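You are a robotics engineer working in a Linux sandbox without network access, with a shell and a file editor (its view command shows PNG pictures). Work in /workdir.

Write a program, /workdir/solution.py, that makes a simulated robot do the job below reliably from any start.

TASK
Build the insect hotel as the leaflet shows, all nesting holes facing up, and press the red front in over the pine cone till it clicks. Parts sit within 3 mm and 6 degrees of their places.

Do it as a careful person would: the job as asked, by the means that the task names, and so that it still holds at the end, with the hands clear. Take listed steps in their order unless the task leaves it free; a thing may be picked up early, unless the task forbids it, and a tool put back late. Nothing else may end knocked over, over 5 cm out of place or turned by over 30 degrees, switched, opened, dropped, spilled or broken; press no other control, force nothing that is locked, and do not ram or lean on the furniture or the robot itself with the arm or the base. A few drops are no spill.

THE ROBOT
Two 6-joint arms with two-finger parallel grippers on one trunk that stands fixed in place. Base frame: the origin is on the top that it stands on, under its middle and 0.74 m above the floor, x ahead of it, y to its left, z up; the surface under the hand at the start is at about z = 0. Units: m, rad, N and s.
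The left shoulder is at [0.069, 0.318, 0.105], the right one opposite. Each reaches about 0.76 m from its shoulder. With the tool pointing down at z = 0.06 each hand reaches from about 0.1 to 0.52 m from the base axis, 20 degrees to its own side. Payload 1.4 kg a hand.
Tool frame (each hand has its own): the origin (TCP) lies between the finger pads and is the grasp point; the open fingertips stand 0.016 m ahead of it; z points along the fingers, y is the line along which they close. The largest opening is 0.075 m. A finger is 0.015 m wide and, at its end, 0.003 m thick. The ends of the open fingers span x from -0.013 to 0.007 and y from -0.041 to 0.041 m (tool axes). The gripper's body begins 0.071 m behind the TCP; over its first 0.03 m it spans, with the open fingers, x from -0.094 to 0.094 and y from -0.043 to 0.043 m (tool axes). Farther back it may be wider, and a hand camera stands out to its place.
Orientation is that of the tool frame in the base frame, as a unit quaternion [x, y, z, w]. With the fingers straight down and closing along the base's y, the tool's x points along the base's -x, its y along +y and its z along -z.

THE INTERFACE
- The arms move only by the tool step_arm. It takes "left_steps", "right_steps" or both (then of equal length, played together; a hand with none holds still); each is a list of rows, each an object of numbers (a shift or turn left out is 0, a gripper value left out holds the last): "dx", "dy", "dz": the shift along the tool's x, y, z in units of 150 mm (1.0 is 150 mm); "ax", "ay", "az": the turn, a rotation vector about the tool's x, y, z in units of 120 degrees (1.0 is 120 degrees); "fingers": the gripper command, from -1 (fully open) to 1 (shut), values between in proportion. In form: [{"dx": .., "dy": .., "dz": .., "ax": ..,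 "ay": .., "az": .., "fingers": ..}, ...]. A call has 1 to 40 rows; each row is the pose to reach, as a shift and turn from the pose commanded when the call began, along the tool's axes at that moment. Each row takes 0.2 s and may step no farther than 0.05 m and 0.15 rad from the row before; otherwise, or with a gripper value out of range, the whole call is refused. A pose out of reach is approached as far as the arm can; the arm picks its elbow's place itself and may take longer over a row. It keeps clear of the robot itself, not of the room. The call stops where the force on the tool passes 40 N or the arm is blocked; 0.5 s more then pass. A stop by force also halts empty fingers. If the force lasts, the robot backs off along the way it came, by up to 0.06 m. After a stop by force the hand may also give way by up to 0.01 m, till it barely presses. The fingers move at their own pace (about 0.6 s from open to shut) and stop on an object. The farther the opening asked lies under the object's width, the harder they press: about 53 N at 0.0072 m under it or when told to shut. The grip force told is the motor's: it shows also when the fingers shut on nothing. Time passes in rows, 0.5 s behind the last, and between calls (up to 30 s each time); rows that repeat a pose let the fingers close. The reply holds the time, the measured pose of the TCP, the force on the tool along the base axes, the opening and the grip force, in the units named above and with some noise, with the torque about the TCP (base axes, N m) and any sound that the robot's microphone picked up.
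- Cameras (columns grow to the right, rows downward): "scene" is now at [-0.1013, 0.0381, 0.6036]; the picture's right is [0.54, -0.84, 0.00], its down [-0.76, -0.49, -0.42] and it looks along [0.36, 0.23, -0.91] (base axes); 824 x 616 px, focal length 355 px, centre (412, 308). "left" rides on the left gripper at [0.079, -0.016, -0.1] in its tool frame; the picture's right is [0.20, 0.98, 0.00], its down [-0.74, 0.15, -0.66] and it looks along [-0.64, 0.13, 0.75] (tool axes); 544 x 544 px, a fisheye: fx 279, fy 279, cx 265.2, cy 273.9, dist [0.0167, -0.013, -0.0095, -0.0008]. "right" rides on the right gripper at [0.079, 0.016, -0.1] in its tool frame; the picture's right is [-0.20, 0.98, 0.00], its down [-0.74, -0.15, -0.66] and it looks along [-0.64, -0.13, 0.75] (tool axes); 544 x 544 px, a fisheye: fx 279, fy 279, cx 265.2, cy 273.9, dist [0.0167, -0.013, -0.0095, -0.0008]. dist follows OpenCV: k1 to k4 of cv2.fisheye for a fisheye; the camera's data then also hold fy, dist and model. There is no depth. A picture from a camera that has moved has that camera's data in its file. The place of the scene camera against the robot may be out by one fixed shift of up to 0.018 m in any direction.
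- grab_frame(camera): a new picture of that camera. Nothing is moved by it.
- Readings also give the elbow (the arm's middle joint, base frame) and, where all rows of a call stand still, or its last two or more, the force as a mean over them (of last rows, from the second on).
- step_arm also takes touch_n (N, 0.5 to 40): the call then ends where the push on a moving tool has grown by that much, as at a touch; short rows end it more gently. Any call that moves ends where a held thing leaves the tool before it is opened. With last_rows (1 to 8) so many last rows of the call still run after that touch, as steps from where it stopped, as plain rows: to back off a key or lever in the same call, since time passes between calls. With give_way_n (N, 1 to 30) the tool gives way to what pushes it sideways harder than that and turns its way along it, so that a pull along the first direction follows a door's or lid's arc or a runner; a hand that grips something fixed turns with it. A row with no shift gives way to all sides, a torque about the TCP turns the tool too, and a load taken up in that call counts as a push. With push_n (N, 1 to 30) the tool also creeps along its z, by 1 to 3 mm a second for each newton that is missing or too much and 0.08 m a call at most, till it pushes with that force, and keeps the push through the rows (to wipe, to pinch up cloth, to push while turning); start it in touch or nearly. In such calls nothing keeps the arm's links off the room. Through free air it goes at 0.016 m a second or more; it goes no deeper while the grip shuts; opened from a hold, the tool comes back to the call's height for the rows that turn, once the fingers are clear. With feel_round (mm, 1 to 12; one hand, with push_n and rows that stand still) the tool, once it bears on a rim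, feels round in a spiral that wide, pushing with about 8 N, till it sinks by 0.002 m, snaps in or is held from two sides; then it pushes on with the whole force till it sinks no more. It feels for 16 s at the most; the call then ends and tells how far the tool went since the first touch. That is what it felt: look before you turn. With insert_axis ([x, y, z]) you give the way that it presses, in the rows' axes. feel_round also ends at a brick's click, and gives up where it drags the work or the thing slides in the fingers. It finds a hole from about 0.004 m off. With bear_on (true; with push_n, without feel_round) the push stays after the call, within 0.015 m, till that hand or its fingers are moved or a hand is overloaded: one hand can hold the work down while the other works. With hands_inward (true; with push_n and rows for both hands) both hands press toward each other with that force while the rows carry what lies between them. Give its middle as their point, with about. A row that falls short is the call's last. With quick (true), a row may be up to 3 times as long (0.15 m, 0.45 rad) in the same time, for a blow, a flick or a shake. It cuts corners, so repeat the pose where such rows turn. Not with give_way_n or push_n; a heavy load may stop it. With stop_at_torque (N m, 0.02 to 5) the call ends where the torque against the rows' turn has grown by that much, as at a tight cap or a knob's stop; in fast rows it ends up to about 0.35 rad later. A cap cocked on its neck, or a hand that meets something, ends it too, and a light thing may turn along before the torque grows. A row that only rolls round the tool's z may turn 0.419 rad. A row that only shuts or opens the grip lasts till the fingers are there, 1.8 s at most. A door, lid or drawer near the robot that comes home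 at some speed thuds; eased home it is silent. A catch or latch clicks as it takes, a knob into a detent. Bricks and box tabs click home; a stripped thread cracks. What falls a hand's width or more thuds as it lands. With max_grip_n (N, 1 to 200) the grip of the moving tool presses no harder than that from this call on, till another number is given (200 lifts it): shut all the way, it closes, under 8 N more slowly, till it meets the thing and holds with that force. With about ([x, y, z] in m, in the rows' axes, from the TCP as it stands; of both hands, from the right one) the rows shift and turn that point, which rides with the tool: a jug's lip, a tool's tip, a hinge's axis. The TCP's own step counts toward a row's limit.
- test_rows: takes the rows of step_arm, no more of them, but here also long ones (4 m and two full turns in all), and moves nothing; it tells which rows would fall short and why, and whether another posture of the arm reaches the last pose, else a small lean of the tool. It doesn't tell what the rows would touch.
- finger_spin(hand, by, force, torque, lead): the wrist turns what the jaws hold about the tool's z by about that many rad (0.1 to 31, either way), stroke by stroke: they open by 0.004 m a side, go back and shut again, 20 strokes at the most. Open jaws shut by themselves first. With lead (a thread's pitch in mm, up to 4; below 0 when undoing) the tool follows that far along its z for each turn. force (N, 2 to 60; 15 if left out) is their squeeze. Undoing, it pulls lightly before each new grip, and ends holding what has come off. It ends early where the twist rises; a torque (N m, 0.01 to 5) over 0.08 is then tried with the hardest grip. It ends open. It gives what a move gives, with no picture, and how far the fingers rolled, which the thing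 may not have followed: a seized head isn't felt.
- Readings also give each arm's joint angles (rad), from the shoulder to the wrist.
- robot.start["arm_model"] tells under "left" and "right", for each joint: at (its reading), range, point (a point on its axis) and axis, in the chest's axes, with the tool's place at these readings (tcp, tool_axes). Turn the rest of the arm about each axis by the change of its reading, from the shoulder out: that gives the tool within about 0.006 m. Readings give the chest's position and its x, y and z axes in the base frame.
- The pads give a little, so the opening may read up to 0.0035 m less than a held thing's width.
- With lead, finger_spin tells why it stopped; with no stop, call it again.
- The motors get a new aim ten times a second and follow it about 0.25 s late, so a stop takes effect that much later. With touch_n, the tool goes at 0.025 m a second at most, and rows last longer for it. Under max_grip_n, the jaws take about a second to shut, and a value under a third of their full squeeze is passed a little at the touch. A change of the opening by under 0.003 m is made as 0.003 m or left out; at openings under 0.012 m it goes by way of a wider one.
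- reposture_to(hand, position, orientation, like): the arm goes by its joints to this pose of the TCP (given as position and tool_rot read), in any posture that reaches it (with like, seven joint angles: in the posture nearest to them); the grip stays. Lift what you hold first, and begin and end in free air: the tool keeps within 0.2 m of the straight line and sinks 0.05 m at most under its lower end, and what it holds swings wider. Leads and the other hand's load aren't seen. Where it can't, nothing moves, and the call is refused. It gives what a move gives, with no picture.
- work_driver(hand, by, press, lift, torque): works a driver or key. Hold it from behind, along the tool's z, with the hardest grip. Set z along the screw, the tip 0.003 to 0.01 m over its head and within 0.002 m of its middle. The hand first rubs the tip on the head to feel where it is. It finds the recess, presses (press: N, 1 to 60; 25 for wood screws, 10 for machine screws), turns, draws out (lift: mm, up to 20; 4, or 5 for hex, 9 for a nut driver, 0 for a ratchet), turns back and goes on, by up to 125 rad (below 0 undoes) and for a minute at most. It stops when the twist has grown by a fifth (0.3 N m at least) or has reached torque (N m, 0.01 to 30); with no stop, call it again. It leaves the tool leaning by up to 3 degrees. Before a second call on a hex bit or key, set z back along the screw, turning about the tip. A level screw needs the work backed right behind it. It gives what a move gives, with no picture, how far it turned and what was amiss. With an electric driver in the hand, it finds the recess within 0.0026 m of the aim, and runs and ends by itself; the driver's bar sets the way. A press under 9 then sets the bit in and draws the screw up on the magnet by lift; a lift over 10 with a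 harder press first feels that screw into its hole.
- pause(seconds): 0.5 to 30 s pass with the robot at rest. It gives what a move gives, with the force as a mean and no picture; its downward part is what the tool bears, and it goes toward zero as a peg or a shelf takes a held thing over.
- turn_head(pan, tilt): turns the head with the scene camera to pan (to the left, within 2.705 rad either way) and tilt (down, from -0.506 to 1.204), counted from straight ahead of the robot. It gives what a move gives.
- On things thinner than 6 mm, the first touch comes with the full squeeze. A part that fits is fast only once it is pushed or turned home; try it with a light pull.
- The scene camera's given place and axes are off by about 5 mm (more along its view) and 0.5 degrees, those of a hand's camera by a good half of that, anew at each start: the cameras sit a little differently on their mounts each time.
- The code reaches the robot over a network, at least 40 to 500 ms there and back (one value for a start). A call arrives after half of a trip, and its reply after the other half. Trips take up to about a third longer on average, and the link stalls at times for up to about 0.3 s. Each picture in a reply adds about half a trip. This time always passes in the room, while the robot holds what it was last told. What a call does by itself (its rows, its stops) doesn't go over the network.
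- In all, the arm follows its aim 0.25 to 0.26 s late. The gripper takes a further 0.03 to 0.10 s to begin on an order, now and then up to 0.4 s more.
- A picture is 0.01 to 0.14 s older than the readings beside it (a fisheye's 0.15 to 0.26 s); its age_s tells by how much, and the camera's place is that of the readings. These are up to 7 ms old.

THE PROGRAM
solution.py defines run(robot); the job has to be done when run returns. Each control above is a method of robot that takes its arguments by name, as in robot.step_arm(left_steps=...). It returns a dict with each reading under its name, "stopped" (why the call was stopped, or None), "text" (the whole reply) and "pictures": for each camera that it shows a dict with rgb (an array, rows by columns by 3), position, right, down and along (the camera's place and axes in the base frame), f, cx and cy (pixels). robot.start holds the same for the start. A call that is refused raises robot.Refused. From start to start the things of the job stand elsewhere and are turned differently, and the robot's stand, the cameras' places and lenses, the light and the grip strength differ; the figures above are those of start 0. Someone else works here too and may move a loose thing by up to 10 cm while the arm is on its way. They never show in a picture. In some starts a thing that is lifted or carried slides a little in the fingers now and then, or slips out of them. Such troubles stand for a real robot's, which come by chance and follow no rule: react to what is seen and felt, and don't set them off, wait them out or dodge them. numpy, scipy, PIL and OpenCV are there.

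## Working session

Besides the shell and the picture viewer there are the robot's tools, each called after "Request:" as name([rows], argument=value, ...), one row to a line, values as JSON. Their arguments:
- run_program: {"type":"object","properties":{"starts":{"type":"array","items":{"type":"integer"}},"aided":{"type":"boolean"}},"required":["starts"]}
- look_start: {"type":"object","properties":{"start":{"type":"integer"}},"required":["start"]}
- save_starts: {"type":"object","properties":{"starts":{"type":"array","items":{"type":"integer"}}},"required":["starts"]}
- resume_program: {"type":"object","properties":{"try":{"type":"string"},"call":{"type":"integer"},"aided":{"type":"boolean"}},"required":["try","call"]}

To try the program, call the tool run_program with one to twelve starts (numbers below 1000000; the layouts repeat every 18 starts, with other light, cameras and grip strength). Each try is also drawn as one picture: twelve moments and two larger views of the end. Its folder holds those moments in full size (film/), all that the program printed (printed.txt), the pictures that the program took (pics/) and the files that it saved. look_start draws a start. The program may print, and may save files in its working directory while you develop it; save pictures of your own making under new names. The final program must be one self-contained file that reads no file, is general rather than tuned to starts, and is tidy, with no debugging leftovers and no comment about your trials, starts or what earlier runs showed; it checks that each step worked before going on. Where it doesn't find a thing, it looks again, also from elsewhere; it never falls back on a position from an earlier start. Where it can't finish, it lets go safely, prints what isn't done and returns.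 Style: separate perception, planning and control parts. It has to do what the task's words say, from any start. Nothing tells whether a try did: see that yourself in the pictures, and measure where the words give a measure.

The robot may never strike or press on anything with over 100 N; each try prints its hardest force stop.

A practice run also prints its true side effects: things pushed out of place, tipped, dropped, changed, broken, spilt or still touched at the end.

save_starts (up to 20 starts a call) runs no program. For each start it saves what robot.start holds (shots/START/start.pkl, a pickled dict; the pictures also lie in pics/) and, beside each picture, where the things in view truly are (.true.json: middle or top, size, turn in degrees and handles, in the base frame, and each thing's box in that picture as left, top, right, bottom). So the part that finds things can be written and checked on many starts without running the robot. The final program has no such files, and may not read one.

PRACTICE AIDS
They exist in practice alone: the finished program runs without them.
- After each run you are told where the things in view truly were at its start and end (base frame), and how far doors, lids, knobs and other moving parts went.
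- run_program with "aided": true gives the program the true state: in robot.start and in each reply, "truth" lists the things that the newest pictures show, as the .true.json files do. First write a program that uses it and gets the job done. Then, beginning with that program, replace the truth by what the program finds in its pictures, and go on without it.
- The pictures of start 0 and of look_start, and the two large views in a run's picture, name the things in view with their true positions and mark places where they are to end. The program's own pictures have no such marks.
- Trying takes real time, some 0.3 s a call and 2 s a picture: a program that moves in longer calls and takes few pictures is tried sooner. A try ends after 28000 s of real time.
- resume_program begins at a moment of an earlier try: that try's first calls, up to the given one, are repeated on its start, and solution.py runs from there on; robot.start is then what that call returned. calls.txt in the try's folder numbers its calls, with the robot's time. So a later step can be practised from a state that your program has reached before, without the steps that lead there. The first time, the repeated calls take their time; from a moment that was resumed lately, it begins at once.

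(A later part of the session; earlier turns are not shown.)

```bash
cd /workdir; cat src/f2_builder.py
```

```text
class Builder:
    """Takes the parts and puts them into the hotel."""

    def __init__(self, shop, lookout):
        self.shop, self.lookout, self.scene = shop, lookout, shop.scene
        self.goal = None

    def build(self):
        """Fills the seats in their order, trying anew after each mishap."""
        legs = collections.Counter()
        while self.scene.empty_seats():
            seat = self.scene.empty_seats()[0]
            legs[seat] += 1
            if legs[seat] > 18:
                raise Mishap(f"every try with the {seat.kind.name} went wrong")
            leg = self.plan(seat)
            try:
                if leg.station is None:
                    self.pick(leg)
                    self.insert(leg, seat)
                elif leg.width:
                    self.pick(leg)
                    self.put_down(leg.arm, leg.station @ leg.symmetry)
                else:
                    self.shove(leg)
            except Mishap as mishap:
                log("MISHAP", mishap)  # dev
                self.recover(leg.arm)
                if isinstance(mishap, Jam):
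                    self.check_neighbours(seat)

    def plan(self, seat):
        """The next leg toward filling the seat. Where there is none, it looks for the parts anew."""
        kind = seat.kind
        for _ in range(3):
            with contextlib.suppress(Mishap):
                if self.lookout.last_seen or not self.scene.loose(kind):
                    self.lookout.survey()
                leg = self.scene.loose(kind) and self.next_leg(seat)
                if leg:
                    log("LEG", leg.thing.kind.name, leg.arm.hand, leg.thing.pose, "grasp", leg.thing.pose @ leg.grasp, "to", leg.station)  # dev
                    return leg
            log("MISHAP no plan for", kind.name)  # dev
            for thing in self.scene.loose(kind):
                self.lookout.forget(thing)
        raise Mishap(f"no {kind.name} is to be found within reach")

    def next_leg(self, seat):
        strays = [thing for thing in self.scene.loose() if self.scene.is_at_the_hotel(thing)]
        for stray in strays:
            leg = stray.kind is not seat.kind and stray.troubles < 6 and self.planner(stray.kind).aside(stray, stray.position)
            if leg:
                return leg
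        things = [stray for stray in strays if stray.kind is seat.kind][:1] or self.scene.loose(seat.kind)
        leg = self.planner(seat.kind).toward(seat, things)
        unclear = [thing for thing in ([leg.thing] if leg else things) if not thing.ends_known]
        if unclear and self.lookout.find_ends(unclear[0]):
            return self.next_leg(seat)
        if unclear:
            leg = self.planner(seat.kind).aside(unclear[0], unclear[0].position)
        leg = leg or self.make_room(things)
        if not leg and np.ptp(things[0].corners[:, 2]) < 45 * MM and not seat.kind.round:
            leg = self.planner(seat.kind).shove(things[0])
        return leg

    def planner(self, kind):
        return Planner(self.scene, self.shop.arms, self.shop.obstacles, kind)

    def make_room(self, things):
        """A leg that takes away the nearest neighbour of things that the hands can't get at, or None."""
        pairs = [(np.linalg.norm(other.position - thing.position), thing, other)
                 for thing, other in itertools.product(things, self.scene.loose()) if other is not thing]
        for distance, thing, other in sorted(pairs, key=lambda pair: pair[0]):
            leg = distance < Planner.ELBOW_ROOM and self.planner(other.kind).aside(other, thing.position)
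            if leg:
                return leg
        return None

    def reachable(self, arm, tool, rises):
        """The first of the poses so much higher than this one that the arm reaches."""
        for rise in rises:
            if arm.kinematics.margin(arm.model.angles(shift(z=rise) @ tool)) > 0.01:
                return shift(z=rise) @ tool
        raise Mishap("a pose is out of reach")

    def go_to(self, arm, tool, rises, opening=None):
        self.goal = tool
        self.shop.travel(arm, arm.model.angles(self.reachable(arm, tool, rises)), opening)

    def approach(self, leg):
        """Measures the part from above and brings the fingers to it. Returns their pose there, and that above."""
        arm, thing = leg.arm, leg.thing
        thing.troubles += 1
        self.go_to(arm, hovering(scooping(thing.pose @ leg.grasp), thing.corners), (0.02, 0.01, 0), leg.opening)
        self.lookout.look_closely(arm, thing)
        tool = scooping(thing.pose @ leg.grasp)
        hover = hovering(tool, thing.corners)
        arm.glide([hover], 6 * MM)
        arm.settle(hover, PINCH[:3, 3], 1.5 * MM)
        arm.glide(shift(z=-5 * MM) @ [drawn_back(tool), tool] if leg.is_scoop else [tool], 5 * MM)
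        log("at grasp", difference(arm.tool, tool)[:3] * 1e3, true_state(thing))  # dev
        if gap(arm.tool, tool)[0] > 9 * MM:
            arm.glide([hover], 6 * MM)
            raise Mishap(f"the fingers don't get down to the {thing.kind.name}")
        return tool, hover

    def shove(self, leg):
        """Pushes the part toward its station as long as it gives way. Where it has got to must then be seen."""
        arm, thing = leg.arm, leg.thing
        start, hover = self.approach(leg)
        way = (leg.station[:3, 3] - thing.position) * [1, 1, 0]
        for share in (0.25, 0.5, 0.75, 1):
            arm.glide([shift(*share * way) @ start], 4 * MM)
            moved = (arm.tool - start)[:3, 3] * [1, 1, 0]
            log("  shoved", moved * 1e3, share * way * 1e3, arm.reply[arm.hand + "_wrist_force"])  # dev
            if np.linalg.norm(moved - share * way) > 15 * MM:
                break
        thing.pose = shift(*moved) @ thing.pose
        self.lookout.forget(thing)
        back = shift(*moved - 8 * MM * unit(way))
        arm.glide([back @ start, self.reachable(arm, back @ hover, (0.02, 0.01, 0))], 6 * MM)

    def pick(self, leg):
        arm, thing = leg.arm, leg.thing
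        tool, hover = self.approach(leg)
        arm.shut(thing.kind.squeeze * (2 if leg.is_scoop else 1))
        log("shut", arm.opening * 1e3, leg.width * 1e3, difference(arm.tool, tool) * 1e3)  # dev
        if not -5 * MM < arm.opening - leg.width < 3.5 * MM:
            arm.open(leg.opening)
            arm.glide([hover], 6 * MM)
            self.lookout.forget(thing)
            raise Mishap(f"the fingers didn't close on the {thing.kind.name}")
        arm.held, arm.grip = thing, inverse(arm.tool) @ tool @ inverse(leg.grasp)
        arm.grip[1, 3] = inverse(leg.grasp)[1, 3]
        origin, depth = thing.pose, self.depth_of_grip(arm)
        self.lift(arm)
        self.lookout.look_in_hand(arm, self.shop.hand_view(arm))
        if self.depth_of_grip(arm) < min(depth, 0) - 3.5 * MM and not leg.is_scoop and thing.troubles < 3:
            self.lower(arm, origin)
            raise Mishap(f"the {thing.kind.name} has slid nearly out of the fingers")

    def depth_of_grip(self, arm):
        """How far within the load the fingers pinch it."""
        return -arm.held.kind.shape.distance((inverse(arm.grip) @ PINCH)[:3, 3])

    def clearance(self, arm):
        """How far the load could sink before it touches something."""
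        return self.shop.obstacles(arm, arm.held).headroom(apply(arm.tool @ arm.grip, arm.held.kind.shape.points), 1) + 4 * MM

    def lift(self, arm):
        """Raises the load straight up until it is clear of its neighbours."""
        rise = max(25 * MM, 12 * MM - self.clearance(arm))
        arm.glide([self.reachable(arm, arm.tool, np.linspace(rise, 0, 8))], 6 * MM)
        self.check_hold(arm)

    def check_hold(self, arm):
        if arm.has_lost_its_load():
            thing, arm.held = arm.held, None
            thing.pose = arm.tool @ arm.grip
            self.lookout.forget(thing)
            raise Mishap(f"the {thing.kind.name} slipped out of the fingers")

    def carry(self, arm, pose):
        """Brings the load to this pose or a little below."""
        self.go_to(arm, pose @ inverse(arm.grip), (0, -0.005, -0.01))
        self.check_hold(arm)

    def put_down(self, arm, pose):
        thing = arm.held
        self.carry(arm, shift(z=25 * MM) @ pose)
        is_seen = self.lookout.look_in_hand(arm, self.shop.hand_view(arm))
        self.lower(arm, pose)
        thing.troubles -= 1
        if not is_seen or thing.kind is CONE:
            self.lookout.forget(thing)

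    def lower(self, arm, pose):
        """Lowers the load toward this pose until the ground holds it back, takes the push off and lets it go."""
        for height in MM * np.array([12, -4, -8, -12]):
            arm.glide([shift(z=height) @ pose @ inverse(arm.grip)])
            if height < 0 and (arm.tool @ arm.grip)[2, 3] > pose[2, 3] + height + 2.5 * MM:
                break
        arm.relax()
        self.check_hold(arm)
        log("put down", difference(arm.tool @ arm.grip, pose) * 1e3)  # dev
        arm.held.pose = pose
        self.let_go(arm)

    def let_go(self, arm):
        """Opens the fingers just a little, so that they keep the part from toppling, and draws them off."""
        hover, arm.held = hovering(arm.tool, arm.held.corners), None
        arm.open(arm.opening + 2 * MM + Planner.RELEASE)
        arm.glide([self.reachable(arm, hover, rises) for rises in ((0, -0.005, -0.01), (0.02, 0.01, 0, -0.005, -0.01))], 5 * MM)

    def recover(self, arm):
        """After a mishap, notes where it happened and sets down what the hand holds."""
        with contextlib.suppress(Mishap):
            if arm.held:
                self.check_hold(arm)
            if not self.lookout.last_seen:
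                arm.setbacks.append(self.goal)
        for _ in range(3):
            station = arm.held and self.planner(arm.held.kind).refuge(arm)
            try:
                if station is not None:
                    arm.held.troubles += 1
                    self.put_down(arm, station)
            except Mishap:
                log("MISHAP in recovery", sys.exc_info()[1])  # dev
                arm.setbacks.append(self.goal)
        if arm.held:
            self.set_down_on_the_spot(arm)

    def set_down_on_the_spot(self, arm):
        with contextlib.suppress(Mishap):
            arm.glide([self.reachable(arm, arm.tool, np.linspace(-max(self.clearance(arm), 0), 0, 8))])
        arm.held.pose = arm.tool @ arm.grip
        self.lookout.forget(arm.held)
        with contextlib.suppress(Mishap):
            self.let_go(arm)

    def insert(self, leg, seat):
        arm, thing = leg.arm, leg.thing
        for _ in range(3):
            self.carry(arm, self.scene.hotel @ seat.above @ leg.symmetry)
            if not thing.kind.scaly:
                arm.shut()
            view = self.shop.hand_view(arm)
            if not self.lookout.look_in_hand(arm, view):
                raise Mishap(f"the {thing.kind.name} has shifted in the fingers")
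            hotel, arm.sounds = self.lookout.look_at_hotel(view), ""
            if self.lead_in(arm, seat, hotel, leg.symmetry @ inverse(arm.grip)):
                if thing.kind is not FRONT or self.press_home(arm):
                    break
            self.lift(arm)
        else:
            raise Jam(f"the {thing.kind.name} doesn't go in")
        thing.pose, thing.seat = self.scene.hotel @ seat.pose @ leg.symmetry, seat
        with contextlib.suppress(Mishap):
            self.let_go(arm)
        self.check_seat(thing, [self.shop.hand_view(arm)])

    def check_seat(self, thing, views):
        """Looks whether the part sits in its seat. If it sits badly and can be taken again, it counts as loose."""
        pose = self.lookout.look_into_hotel(thing, views)
        if pose is None:
            self.lookout.forget(thing)
            raise Mishap(f"the {thing.kind.name} isn't in its place")
        if not self.scene.sits_well(thing, pose) and thing.kind is not FRONT and thing.troubles < 5:
            thing.pose = pose
            if self.planner(thing.kind).toward(thing.seat, [thing]):
                thing.seat = None
                raise Mishap(f"the {thing.kind.name} sits badly")

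    def check_neighbours(self, seat):
        """Looks whether a part beside this seat has shifted into the way."""
        neighbours, views = [thing for thing in self.scene.things if thing.seat and thing.kind in (TUBE, BLOCK, BUNDLE)
                             and gap(thing.seat.pose, seat.pose)[0] < 42 * MM], []
        if neighbours:
            self.lookout.look_anew(neighbours[0].position, views)
        for thing in neighbours if views else ():
            with contextlib.suppress(Mishap):
                self.check_seat(thing, views)

    def lead_in(self, arm, seat, hotel, holding):
        """Takes the load along the seat's way and down. Tells whether it went in."""
        lead, way, home = (inverse(holding) @ seat.lead)[:3, 3], hotel @ seat.way @ holding, hotel @ seat.home @ holding
        frames = arm.model.frames(np.nan_to_num(arm.model.angles(self.scene.hotel @ seat.pose @ holding))[None])
        room = headroom(frames, arm.opening + 2 * MM + Planner.RELEASE, self.shop.obstacles(arm, arm.held))[0]
        if -room > seat.drop + 8 * MM and seat.hand is None:
            raise Mishap("the fingers have no room in the hotel")
        end = shift(z=np.clip(-room, -2 * MM, seat.drop)) @ home

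        def has_reached(tool, or_under=-1.0):
            self.check_hold(arm)
            log("  reached", (apply(arm.tool, lead) - apply(hotel @ seat.pose @ holding, lead)) * 1e3, (apply(tool, lead) - apply(hotel @ seat.pose @ holding, lead)) * 1e3, difference(arm.tool, tool)[3:] * 1e3, arm.reply[arm.hand + "_wrist_force"])  # dev
            return apply(arm.tool, lead)[2] < max(max(apply(tool, lead)[2], apply(home, lead)[2]) + 4.5 * MM, or_under)

        def is_over_its_place(tolerance):
            return np.linalg.norm((apply(arm.tool, lead) - apply(hotel @ seat.pose @ holding, lead))[:2]) < tolerance

        arm.glide(way[:1], 4 * MM)
        log("  start", (apply(arm.tool, lead) - apply(way[0], lead)) * 1e3, "room", room * 1e3)  # dev
        arm.settle(way[0], lead)
        if np.linalg.norm(apply(arm.tool, lead) - apply(way[0], lead)) > 5 * MM:
            return False
        for step in way[1:-1] if STEPWISE(seat) else []:  # dev
            arm.glide([step], 2.5 * MM)  # dev
            log("  step", (apply(arm.tool, lead) - apply(hotel @ seat.pose @ holding, lead)) * 1e3, (apply(step, lead) - apply(hotel @ seat.pose @ holding, lead)) * 1e3, difference(arm.tool, step)[3:] * 1e3)  # dev
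            way = way[-2:]  # dev
        arm.glide(way[1:], 2.5 * MM)
        if not has_reached(way[-1], or_under=hotel[2, 3] + (RIM - 7) * MM):
            return False
        arm.glide([end], 4 * MM)
        falls_from = apply(home, lead)[2] + seat.drop + 8 * MM if seat.kind is TUBE else -1.0
        for _ in range(3):
            if not has_reached(end, or_under=falls_from) and is_over_its_place(9 * MM):
                self.jiggle(arm, end)
        return has_reached(end, or_under=falls_from) and is_over_its_place(5.5 * MM)

    def jiggle(self, arm, end):
        """Frees a load that has stuck on its way down: circles with a light push, then goes on."""
        height = arm.tool[2, 3] - end[2, 3]
        circle = [nudged(end, [7 * MM * np.cos(a), 7 * MM * np.sin(a), height - a * MM / 2, 0, 0, 0]) for a in range(13)]
        arm.glide(circle + [end], 4 * MM)

    def press_home(self, arm):
        """Presses the front down, harder each time, until it clicks. Tells whether it did."""
        angles, point = arm.angles, arm.grip[:3, 3]
        for force in (15, 24, 33, 40):
            if arm.has_heard_a_click():
                break
            arm.bear_down(angles, point, [(0, 0, -force)])
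            log("  press", force, difference(arm.kinematics.tool(arm.angles), arm.kinematics.tool(angles)) * 1e3, arm.reply[arm.hand + "_wrist_force"])  # dev
        arm.bear_down(arm.angles, point, [(0, 0, 0)])
        return arm.has_heard_a_click()


def run(robot):
    shop = Workshop(robot)
    try:
        views = shop.get_ready()
        lookout = Lookout(shop)
        chosen_seats(shop)  # dev
        lookout.survey(views)
        Builder(shop, lookout).build()
        for thing in lookout.misplaced_parts():
            log("MISPLACED", thing.kind.name)  # dev
            print(f"Not sure that it sits in its place: a {thing.kind.name}.")
    except (Mishap, robot.Refused) as trouble:
        log("GIVEN UP", trouble)  # dev
        seats = shop.scene.empty_seats() if shop.scene else SEATS
        print(f"Stopped: {trouble}. Not put in: {', '.join(seat.kind.name for seat in seats) or 'nothing'}.")
    shop.stand_back()
```

```bash
cd /workdir; cat src/f1_workshop.py; cat src/d1_room.py
```

```text
# =============================================================================
# The job
# =============================================================================

class Workshop:
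    """The robot at its table: moves the arms through free air and keeps the scene up to date."""

    def __init__(self, robot):
        self.robot = robot
        self.arms = [Arm(robot, hand) for hand in HANDS]
        self.scene = self.scene_camera = None
        self.table_colours = {}

    def other(self, arm):
        return self.arms[arm is self.arms[0]]

    def obstacles(self, arm, without=None):
        """What stands in this arm's way while the other one is parked."""
        other = self.other(arm)
        frames = other.model.frames(other.rest)
        parked = [apply(frames[joint], shape.corners) for joint, shape in [*ARM_LINKS, (-1, gripper_shape(FULL_OPENING))]]
        return Obstacles(self.scene.bodies(without) + parked)

    def travel(self, arm, posture, opening=None):
        """Takes the arm to a posture through free air, after the other one has made room."""
        if posture is not arm.rest:
            self.park(self.other(arm))
        arm.confirm_aim()
        if not arm.swing(Router(arm, self.obstacles(arm, arm.held)).route(arm.angles, posture), opening):
            raise Mishap(f"the {arm.hand} arm was stopped on its way")

    def park(self, arm):
        if np.abs(arm.angles - arm.rest).max() > 0.1:
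            self.travel(arm, arm.rest)

    def stand_back(self):
        for arm in self.arms * 2 if self.scene else ():
            with contextlib.suppress(Mishap, self.robot.Refused):
                self.park(arm)

    def get_ready(self):
        """Clears the view, finds the hotel and measures both arms against it. Returns the views taken."""
        for arm in self.arms:
            arm.swing([arm.aim - [0, 0.3, 0, 0, 0, 0], arm.rest], FULL_OPENING)
            arm.confirm_aim()
        for pan in (None, 0.0, 0.6, -0.6):
            if pan is not None:
                self.robot.turn_head(pan=pan, tilt=1.05)
            hotel = find_hotel(View(self.robot.grab_frame(camera="scene")["pictures"]["scene"]))
            if hotel is not None:
                break
        else:
            raise Mishap("the hotel's frame isn't to be seen")
        self.scene = Scene(hotel)
        log("hotel", hotel)  # dev
        views = [view for arm in self.arms for view in self.calibrate(arm)]
        self.scene.robot = make_pose(np.mean([arm.model.errors[:3] for arm in self.arms], axis=0) * [1, 1, 0])
        return views

    def calibrate(self, arm):
        middle = apply(self.scene.hotel, [0.02, 0, 0.05])
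        postures, eyes = viewpoints(arm, middle, (0.19, 0.27), self.obstacles(arm))
        chosen = spread_out(postures * [2, 1, 1, 1, 1.5, 0.7], np.argmax(eyes[:, 2] - 0.1 * np.abs(postures[:, 4:]).sum(axis=1)), 8)
        views = []
        for index in chosen[:1] + sorted(chosen[1:], key=lambda index: postures[index, 5]):
            self.travel(arm, postures[index])
            views.append(self.hand_view(arm))
            self.take_bearings(arm, views[-1], HOTEL_IN_JIG if arm.model.sightings else HOTEL, self.scene.hotel)
        if len(arm.model.sightings) < 4:
            raise Mishap(f"the {arm.hand} hand's camera doesn't find the hotel")
        arm.model.mount = find_mount(views[:4], arm.opening, arm.model.mount)
        arm.model.solve()
        log("mount", arm.model.mount, arm.model.errors * 1e3)  # dev
        for view in views:
            view.pose = arm.model.camera(view.angles)
        return views

    def take_bearings(self, arm, view, shape, pose):
        """Lets the arm's calibration learn from where a shape of known pose shows in the view."""
        prior = carried(view.certainty, view.pose, pose)
        others = self.scene.shapes()[shape is not TRAY:]
        if len(arm.model.sightings) < 8:
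            fit = search(shape, pose, [view], prior, others)
        else:
            fit = Fit(shape, pose, [view], prior, 12, others)
        log("bearings", arm.hand, fit.support, fit.count, difference(pose @ inverse(fit.pose) @ arm.tool, arm.tool) * 1e3)  # dev
        if fit.support > (0.4 if shape is TRAY else 0.55) and fit.count > 60:
            arm.model.learn(view.angles, pose @ inverse(fit.pose) @ view.pose, carried(fit.information, pose, view.pose))
            view.pose = arm.model.camera(view.angles)

    def hand_view(self, arm):
        view = View(arm.picture())
        view.angles = arm.angles
        view.pose, view.certainty = arm.model.camera(view.angles), arm.model.certainty(view.angles)
        return self._prepared(view, arm.hand)

    def scene_view(self):
        """A view from the scene camera. The first one, with the arms parked, tells where that camera truly is."""
        view = self._prepared(View(self.robot.grab_frame(camera="scene")["pictures"]["scene"]), "scene")
        if self.scene_camera is None:
            fit = search(HOTEL_IN_JIG, self.scene.jig, [view], spread(12 * MM, 0.01), tries=3)
            self.scene_camera = self.scene.jig @ inverse(fit.pose) @ view.pose
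        view.pose = self.scene_camera
        return view

    def _prepared(self, view, camera):
        view.blockers = [blocker for arm in self.arms for blocker in arm_blockers(arm, camera)]
        points = apply(self.scene.jig, grid((-0.2, 0.2), (-0.55, 0.55), 0.015))
        colours = table_colours(view, points[self.scene.off_the_mat(points) > 0.025])
        colours = self.table_colours[camera] = np.vstack([colours, self.table_colours.get(camera, view.white)])[:2000]
        view.white = white_of(colours)
        keep_view(view, camera)  # dev
        return view


class Lookout:
    """Looks for the parts and keeps the scene up to date."""

    def __init__(self, shop):
        self.shop, self.scene = shop, shop.scene
        self.last_seen, self.alarms = [], []

    def look_at(self, point, merit, distances=(0.22, 0.3), sights=AHEAD):
        """A list with the view of a point from the eye that has the most merit, or an empty one."""
        options = []
        for arm in self.shop.arms:
            postures, eyes = viewpoints(arm, point, distances, self.shop.obstacles(arm), sights)
            merits = merit(eyes) - 0.05 * np.abs(postures[:, 4:]).sum(axis=1) - 0.02 * np.abs(postures - arm.angles).max(axis=1)
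            options += [(merits[index], arm, postures[index]) for index in np.argsort(-merits)[:2]]
        for _, arm, posture in sorted(options, key=lambda option: -option[0]):
            with contextlib.suppress(Mishap):
                self.shop.travel(arm, posture)
                view = self.shop.hand_view(arm)
                self.shop.take_bearings(arm, view, TRAY, self.scene.jig)
                return [view]
        return []

    def look_anew(self, point, views):
        """Adds a view of the point from a side that the other views don't have."""
        sides = [unit(view.eye - point) for view in views
                 if np.linalg.norm(view.eye - point) < 0.35 and view.shows(point[None], self.scene.shapes()[:1]).all()]

        def novelty(eyes):
            sights = unit(eyes - point)
            return sights[:, 2] + 1.5 * np.min([np.linalg.norm(sights - side, axis=1) for side in sides] or 0, axis=0)

        views += self.look_at(point, novelty)

    def survey(self, views=()):
        """Looks for the missing parts: where they were last seen, all over the table, and at what seems doubtful."""
        for arm in self.shop.arms:
            self.shop.park(arm)
        views = [*views, self.shop.scene_view()]
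        table = list(apply(self.scene.jig, [(x, y, 0.03) for y in (-0.45, -0.22, 0.22, 0.45) for x in (-0.12, 0.12)]))
        between = list(apply(self.scene.jig, [(0, 0.36, 0.03), (0.1, 0.33, 0.03), (-0.17, 0, 0.03), (0, -0.33, 0.03)]))
        doubtful = []
        for places in (self.last_seen * 3, doubtful, table, doubtful, between, doubtful):
            if places and any(map(self.scene.missing, KINDS)):
                for place in places:
                    self.look_anew(place, views)
                finder = Finder(self.scene, views)
                doubtful[:] = [place for kind in KINDS if self.scene.missing(kind) for place in finder.find(kind)[:2] * 2]
                log("survey", len(views), "missing", [kind.name for kind in KINDS if self.scene.missing(kind)])  # dev
        for kind, place in self.scene.lost_at.items():
            if self.scene.missing(kind) and HOTEL_BULK.distance(apply(inverse(self.scene.hotel), place)) < 0.07:
                for x in (-0.03, 0.03, 0.09):
                    self.look_anew(apply(self.scene.hotel, [x, 0, 0.09]), views)
                Finder(self.scene, views).find_in_the_hotel(kind)
        self.last_seen = []
        for thing in self.scene.loose():
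            if thing.kind.marks and not thing.ends_known:
                thing.turn_right_way_round(views, self.scene)
            log("  thing", thing.kind.name, thing.pose, thing.ends_known)  # dev

    def find_ends(self, thing):
        """Looks at a part from several sides until it is clear where its holes, key or tip are. Tells whether it is."""
        kind, others, views = thing.kind, self.scene.shapes(thing), []
        if kind is CONE:
            for _ in range(2 if thing.pose[2, 2] > 0.9 else 4):
                self.look_anew(thing.position, views)
            thing.pose, thing.ends_known = fit_cone(self.scene, thing.position, views, others).pose if views else thing.pose, True
            log("ends", kind.name, thing.pose, true_state(thing))  # dev
            return True
        obstacles, poses = Obstacles(self.scene.bodies(thing)), thing.pose @ kind.lookalikes

        def frontal(eyes):
            spots, normals = apply(poses, kind.marks[1].mean(axis=0)[None])[:, 0], poses[:, :3, :3] @ kind.marked_face
            sights = unit(eyes[:, None] - spots)
            lines = spots[:, None] + sights[:, :, None] * np.arange(0.01, 0.15, 0.004)[:, None]
            slants = (np.sum(sights * normals, axis=2) * (obstacles.headroom(lines, 1) > 0)).max(axis=1, initial=0)
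            clearness = slants * 0.5 / np.linalg.norm(eyes - thing.position, axis=1)
            return slants + clearness - 0.5 * sum(np.linalg.norm(eyes - view.eye, axis=1) < 0.05 for view in views)

        for lead in [1.0] * (len(poses) + 1) + [0.3]:
            views += self.look_at(thing.position, frontal, (0.18, 0.32), AHEAD + BESIDE_THE_FINGERS)
            poses = thing.turn_right_way_round(views, self.scene, lead)
            log("ends", kind.name, thing.pose, len(poses))  # dev
            if thing.ends_known:
                return True
        return False

    def forget(self, thing):
        log("forget", thing.kind.name, thing.pose)  # dev
        self.scene.things.remove(thing)
        self.scene.lost_at[thing.kind] = np.append(thing.position[:2], 0.03)
        self.last_seen.append(self.scene.lost_at[thing.kind])

    def notice_moves(self, view, seen):
        """Forgets the loose parts that this view doesn't show in their places, unless they were found there again before."""
        for thing in self.scene.loose():
            if thing is seen or sum(np.linalg.norm(thing.position - place) < 8 * MM for place in self.alarms) > 1:
                continue
            tints = tints_within(thing.kind, thing.pose, [view], self.scene.shapes(thing))
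            near = view.fisheye is None or np.linalg.norm(view.eye - thing.position) < 0.3
            if near and len(tints) > 15 and has_colour(tints, ANY_PART).mean() < 0.45:
                self.alarms.append(thing.position)
                self.forget(thing)

    def look_closely(self, arm, thing):
        """Measures a part on the table from the hand that hovers over it."""
        view, kind, others = self.shop.hand_view(arm), thing.kind, self.scene.shapes(thing)
        edged, lean = [view.for_edges_of(kind)], 0.003 if kind.scaly else 0.015
        fit = Fit(kind.shape, thing.pose, edged, spread((3 * MM, 3 * MM, lean / 15), (lean, lean, 0.04)), 6, others)
        if fit.support < 0.6:
            fit = search(kind.shape, thing.pose, edged, spread((6 * MM, 6 * MM, lean / 15), (lean, lean, 0.1)), others, 3, 1500)
        solid = has_colour(tints_within(kind, fit.pose, [view], others), ANY_PART)
        log("closely", kind.name, fit.pose, fit.support, solid.mean(), difference(fit.pose, thing.pose) * 1e3, view.n)  # dev
        if fit.support > 0.45 and len(solid) and solid.mean() > 0.65:
            thing.pose = fit.pose
        else:
            self.forget(thing)
        self.notice_moves(view, thing)
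        self.notice_moves(self.shop.scene_view(), thing)
        if self.last_seen:
            raise Mishap("a part isn't where it was")

    def look_in_hand(self, arm, view):
        """Measures how the part sits between the fingers, unless its outline is too ragged. Tells whether all is well."""
        kind, tool = arm.held.kind, arm.tool
        if kind.scaly:
            return True
        pose = tool @ arm.grip

        def play(slide, sink, swing):
            return carried(spread((slide, 0.6 * MM, sink), (0.012, swing, 0.012), tool), tool @ PINCH, pose)

        unmoved = Fit(kind.shape, pose, [view], play(0.5 * MM, 0.3 * MM, 0.008), 6)
        fit = Fit(kind.shape, pose, [view], play(2 * MM, 0.8 * MM, 0.05), 6)
        if gap(fit.pose, pose)[1] > 0.045 and fit.support < unmoved.support + 0.06:
            fit = unmoved
        for prior, lead in ((play(5 * MM, 4 * MM, 0.2), 0.05), (play(8 * MM, 6 * MM, 0.6), 0.15)):
            if fit.support < kind.clarity:
                wider = search(kind.shape, pose, [view], prior)
                fit = wider if wider.support > fit.support + lead else fit
        log("in hand", fit.support, fit.count, difference(inverse(tool) @ fit.pose, arm.grip) * 1e3, view.n)  # dev
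        if fit.support > 0.4:
            arm.grip = inverse(tool) @ fit.pose
        arm.held.pose = tool @ arm.grip
        log("   ", true_state(arm.held))  # dev
        return fit.support > 0.4

    def look_at_hotel(self, view):
        """The hotel's pose as a hand finds it from where it is. It is loose in its jig, so the scene follows it."""
        hotel, others = self.scene.hotel, self.scene.shapes()[1:]
        doubt = np.linalg.inv(carried(view.certainty, view.pose, hotel))
        slide = np.diag([2 * MM, MM, 0, 0, 0, 0.01]) ** 2
        fit = Fit(HOTEL, hotel, [view], np.linalg.inv(doubt + slide), 6, others)
        if fit.support < 0.6:
            fit = search(HOTEL, hotel, [view], np.linalg.inv(doubt + 25 * slide), others)
        log("hotel", fit.support, fit.count, difference(fit.pose, self.scene.jig) * 1e3, view.n)  # dev
        if fit.support < 0.4:
            raise Mishap("the hotel isn't where it was")
        self.scene.move_hotel(level_pose(*fit.pose[:2, 3], 0, yaw_of(fit.pose)))
        return fit.pose

    def look_into_hotel(self, thing, views):
        """The pose of a part that was put in, or None if it isn't there. While it seems amiss, more views are added."""
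        kind = thing.kind
        for more in (False, True, True):
            if more:
                self.look_anew(apply(thing.pose, [0, 0, kind.top]), views)
            with contextlib.suppress(Mishap):
                found = self.look_at_hotel(views[-1])
                views[-1].in_hotel = inverse(found) @ views[-1].pose
            placed = [copy.copy(view) for view in views if view.in_hotel is not None]
            for view in placed:
                view.pose = self.scene.hotel @ view.in_hotel
            edged, wanted, others = [view.for_edges_of(kind) for view in placed], thing.pose, self.scene.shapes(thing)
            lean = 0.005 if kind.scaly else 0.03
            fit = Fit(kind.shape, wanted, edged, spread((2 * MM, 2 * MM, lean / 15), lean), 6, others)
            if fit.support < 0.55 and edged:
                wider = search(kind.shape, wanted, edged, spread((5 * MM, 5 * MM, lean / 6), 3 * lean), others)
                fit = wider if wider.support > fit.support + 0.1 else fit
            log("SEATED", kind.name, fit.support, difference(fit.pose, wanted) * 1e3, true_state(thing), views[-1].n)  # dev
            holes = shows_marks(kind, fit.pose, placed, others) if kind.shape.on_hole.any() else 1
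            log("  holes", holes)  # dev
            if fit.support > (0.45 if kind.scaly else 0.55) and holes >= 1 and self.scene.sits_well(thing, fit.pose):
                break
        if fit.support > 0.35:
            return fit.pose @ (UPSIDE_DOWN if holes <= -1 else UPRIGHT)
        is_in_shadow = kind.scaly and placed and looks_scaly(tints_within(kind, wanted, placed, others)).sum() > 4
        return wanted if is_in_shadow else None

    def misplaced_parts(self):
        """A last look at the hotel: those of its visible parts that don't sit well."""
        views = []
        self.look_anew(apply(self.scene.hotel, [0.02, 0, 0.07]), views)
        hidden = (CONE, SHORT_DIVIDER, LONG_DIVIDER)
        things = [thing for thing in self.scene.things if views and thing.seat and thing.kind not in hidden]
        poses = [self.look_into_hotel(thing, views) for thing in things]
        return [thing for thing, pose in zip(things, poses) if pose is None or not self.scene.sits_well(thing, pose)]


# =============================================================================
# Planning
# =============================================================================

class Mishap(Exception):
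    """A step can't be done or didn't work."""


class Jam(Mishap):
    """A part doesn't go into its seat."""


class Obstacles:
    """Height maps of all that stands on the table, each grown sideways by one of RADII (millimetres)."""

    RADII = (1, 4, 9, 14, 45)
    CORNER, SIZE = np.array([-450, -1000]), np.array([1400, 2000])

    def __init__(self, bodies):
        outlines = []
        for corners in bodies:
            cells = (corners[:, :2] / MM - self.CORNER).round().astype(np.int32)
            outlines.append((int(np.ceil(corners[:, 2].max() / MM - 0.2)), cv2.convexHull(cells)))
        self.maps = [np.zeros(self.SIZE[::-1], np.int16) for _ in self.RADII]
        for height, outline in sorted(outlines, key=lambda item: item[0]):
            for heights, radius in zip(self.maps, self.RADII):
                cv2.fillConvexPoly(heights, outline, height)
                cv2.polylines(heights, [outline], True, height, 2 * radius)

    def height(self, points, level):
        cells = np.clip((points[..., :2] / MM - self.CORNER + 0.5).astype(np.int32), 0, self.SIZE - 1)
        return self.maps[level][cells[..., 1], cells[..., 0]] * MM

    def headroom(self, points, level):
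        """How far each row of points can sink before it comes within that level's radius of something."""
        return (points[..., 2] - self.height(points, level)).min(axis=-1) - self.RADII[level] * MM


def surface_points(solids, spacing):
    """The solids' corners and further points all over them."""
    shares = np.array([(i, j, 16 - i - j) for i in range(17) for j in range(17 - i)]) / 16
    points = np.vstack([solid.corners for solid in solids]
                       + [shares @ solid.corners[face] for solid in solids for face in solid.hull.simplices])
    return points[np.unique((points / spacing).round(), axis=0, return_index=True)[1]]


FINGER_PROBES = [surface_points(finger_solids(20 * MM, FINGER_BULK[:2]), 5 * MM),
                 surface_points(finger_solids(20 * MM, FINGER_BULK[1:]), 13 * MM)]
BODY_PROBES = surface_points([PALM, CAMERA_BOX, CAMERA_BRACKET], 25 * MM)
HAND_PROBES = surface_points([PALM, CAMERA_BOX, CAMERA_BRACKET, *FINGER_RAIL.solids], 25 * MM)
OWN_PROBES = MM * np.array([(7, y, z) for z in (16, -20, -56, -80, -100) for y in (-43, 0, 43)]
                           + [(x, y, z) for x in (-30, -65) for z in (-25, -56, -100) for y in (-43, 43)]
                           + [(-92, y, -56) for y in (-25, 25)])


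def distance_from_box(points, low, high):
    return np.linalg.norm(points - np.clip(points, MM * np.array(low), MM * np.array(high)), axis=-1)


def leeway(arm, postures):
    """As the joints' margin, but also small where the hand or its camera comes near the upper link or an arm's foot."""
    frames = arm.kinematics.frames(np.nan_to_num(postures))
    points = apply(frames[..., -1, :, :], np.vstack([OWN_PROBES, arm.model.mount[:3, 3] + [10 * MM, 0, 0]]))
    from_link = distance_from_box(apply(inverse(frames[..., 2, :, :]), points), (0, -12, -264), (0, 12, 0)) - 44 * MM
    from_link[..., -1] -= 10 * MM
    from_shoulder = distance_from_box(apply(inverse(frames[..., 1, :, :]), points), (-40, -30, -100), (17, 30, 17)) - 28 * MM
    points[..., 1] = np.abs(points[..., 1])
    points[..., :2] -= np.abs(arm.kinematics.base[:2])
    from_foot = np.minimum(distance_from_box(points, (-36, -100, 0), (36, 100, 60)) - 10 * MM,
                           distance_from_box(points, (0, 0, 0), (0, 0, 140)) - 58 * MM)
    return np.minimum(arm.kinematics.margin(postures), np.min([from_link, from_shoulder, from_foot], axis=(0, -1)) / 0.15)


def headroom(frames, openings, obstacles, generous=False):
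    """For a stack of postures, how far the arm could sink before it comes too near to an obstacle."""
    tools, joints = frames[:, -1], frames[..., :3, 3]
    links = [joints[:, a] + share * (joints[:, b] - joints[:, a]) for a, b in ((1, 2), (2, 3), (3, 4))
             for share in (0.5, 0.75, 1)][2:]
    links += [joints[:, 4] + 55 * MM * side * frames[:, 4, :3, 0] for side in SIDES]
    rooms = [obstacles.headroom(np.stack(links, axis=1), 4),
             obstacles.headroom(apply(tools, HAND_PROBES if generous else BODY_PROBES), 2 + generous)]
    outward = tools[:, None, :3, 1] * np.reshape(openings / 2 - 10 * MM, (-1, 1, 1))
    for level, probes in enumerate(FINGER_PROBES):
        rooms.append(obstacles.headroom(apply(tools, probes) + np.sign(probes[:, 1:2]) * outward, level + generous))
    return np.min(rooms, axis=0)


class Router:
    """Finds a way through free air for one arm, with what it holds, as a list of postures."""

    TIGHT, ROOMY, HIGH = 1, 2, 3

    def __init__(self, arm, obstacles):
        self.arm, self.obstacles = arm, obstacles
        self.load = arm.held and apply(arm.grip, surface_points(arm.held.kind.shape.solids, 10 * MM))

    def route(self, start, goal):
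        """The shortest way that clears whatever part may stand on the table, or else a roomy one, or any."""
        firsts, lasts = ([end] + [via for via in self._raised(end) if self._grade(end, via, [end]) > 0][:5]
                         for end in (start, goal))
        detours = np.random.default_rng(0).uniform(np.minimum(start, goal) - [0.3, 0.6, 0.4, 0.2, 0.2, 0.3],
                                                   np.maximum(start, goal) + [0.3, 0.0, 0.1, 0.2, 0.2, 0.3], (200, 6))
        detours = detours[leeway(self.arm, detours) > 0.1]
        detours = detours[self._headroom(self.arm.model.frames(detours), True) > 30 * MM][:20]
        grade = functools.lru_cache(None)(lambda first, second: self._grade(np.array(first), np.array(second), [start, goal]))
        for wanted, middles in ((self.HIGH, [[]]), (self.ROOMY, [[]]), (self.ROOMY, detours[:, None]),
                                (self.TIGHT, [[], *detours[:, None]])):
            ways = [list(dict.fromkeys(map(tuple, [start, first, *middle, last, goal])))
                    for first, middle, last in itertools.product(firsts, middles, lasts)]
            for way in sorted(ways, key=self._effort):
                if all(grade(*stretch) >= wanted for stretch in zip(way, way[1:])):
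                    return np.array(way[1:] or way)
        raise Mishap("no free way for the arm")

    def _effort(self, way):
        """How long a way is. With a load its height counts too, for the load might fall."""
        height = self.arm.kinematics.tool(np.array(way))[:, 2, 3].max() if self.arm.held else 0
        return np.abs(np.diff(way, axis=0)).max(axis=1).sum() + 0.05 * len(way) + 10 * height

    def _raised(self, posture):
        """Postures that have the tool higher up than this one."""
        tool, across = self.arm.model.tool(posture), np.array([np.sin(posture[0]), -np.cos(posture[0]), 0])
        vias = []
        for height in (0.045, 0.08, 0.115, 0.17):
            options = self.arm.model.angles(nudged(tool, [[0, 0, height, *(lean * across)] for lean in np.arange(0, 0.8, 0.1)]))
            vias += list(options[leeway(self.arm, options) > 0.04][:1])
        vias += [posture - change for change in ([0, 0.3, 0, 0, 0, 0], [0, 0.2, 0.3, -0.3, 0, 0], [0, 0.3, 0.4, 0, 0, 0])]
        return [via for via in vias if leeway(self.arm, via) > 0.02]

    def _headroom(self, frames, generous):
        room = headroom(frames, self.arm.opening, self.obstacles, generous)
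        if self.load is not None:
            room = np.minimum(room, self.obstacles.headroom(apply(frames[:, -1], self.load), 3 if generous else 1))
        return room

    def _grade(self, first, second, ends):
        """How free a stretch is, or zero. Near the ends of the way it may be as tight as they are."""
        frames = self.arm.model.frames(np.linspace(first, second, 3 + int(np.abs(second - first).max() / 0.03)))
        ends = self.arm.model.frames(np.array(ends))
        if self._headroom(frames, False).min() < min(2 * MM, self._headroom(ends, False).min() - 0.5 * MM):
            return 0
        distance, angle = np.transpose([gap(frames[:, -1], end[-1]) for end in ends], (1, 0, 2))
        frames = frames[(distance + 0.05 * angle).min(axis=0) > 85 * MM]
        if self._headroom(frames, True).min(initial=1) < 8 * MM:
            return self.TIGHT
        lowest = apply(frames[:, -1], FINGERTIPS if self.load is None else self.load)[..., 2].min(initial=1)
        return self.HIGH if lowest > 88 * MM else self.ROOMY


AHEAD, BESIDE_THE_FINGERS = [(-0.2, 0, 1)], [(-0.45, 0.6, 0.68), (-0.45, -0.6, 0.68)]


def viewpoints(arm, point, distances, obstacles, sights=AHEAD):
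    """Free postures from which the hand's camera sees the point along one of the sights, and the camera's places."""
    random = np.random.default_rng(0)
    cameras = np.tile(np.eye(4), (12000 * len(sights), 1, 1))
    cameras[:, :3, :3] = Rotation.random(len(cameras), random_state=0).as_matrix()
    in_camera = np.repeat(unit(np.array(sights)) @ arm.model.mount[:3, :3], 12000, axis=0)
    sight = np.sum(cameras[:, :3, :3] * in_camera[:, None], axis=2)
    cameras[:, :3, 3] = point - sight * random.uniform(*distances, (len(cameras), 1))
    postures = arm.model.angles(cameras[sight[:, 2] < -0.35] @ inverse(arm.model.mount), 1)
    postures = postures[(leeway(arm, postures) > 0.12) & (np.abs(postures[:, 4]) < 1.0)]
    frames = arm.model.frames(postures)
    free = headroom(frames, arm.opening, obstacles, True) > 25 * MM
    free &= apply(frames[:, -1], np.vstack([BODY_PROBES, PINCH[:3, 3]]))[..., 2].min(axis=1, initial=1) > 125 * MM
    return postures[free], (frames[free, -1] @ arm.model.mount)[:, :3, 3]
```

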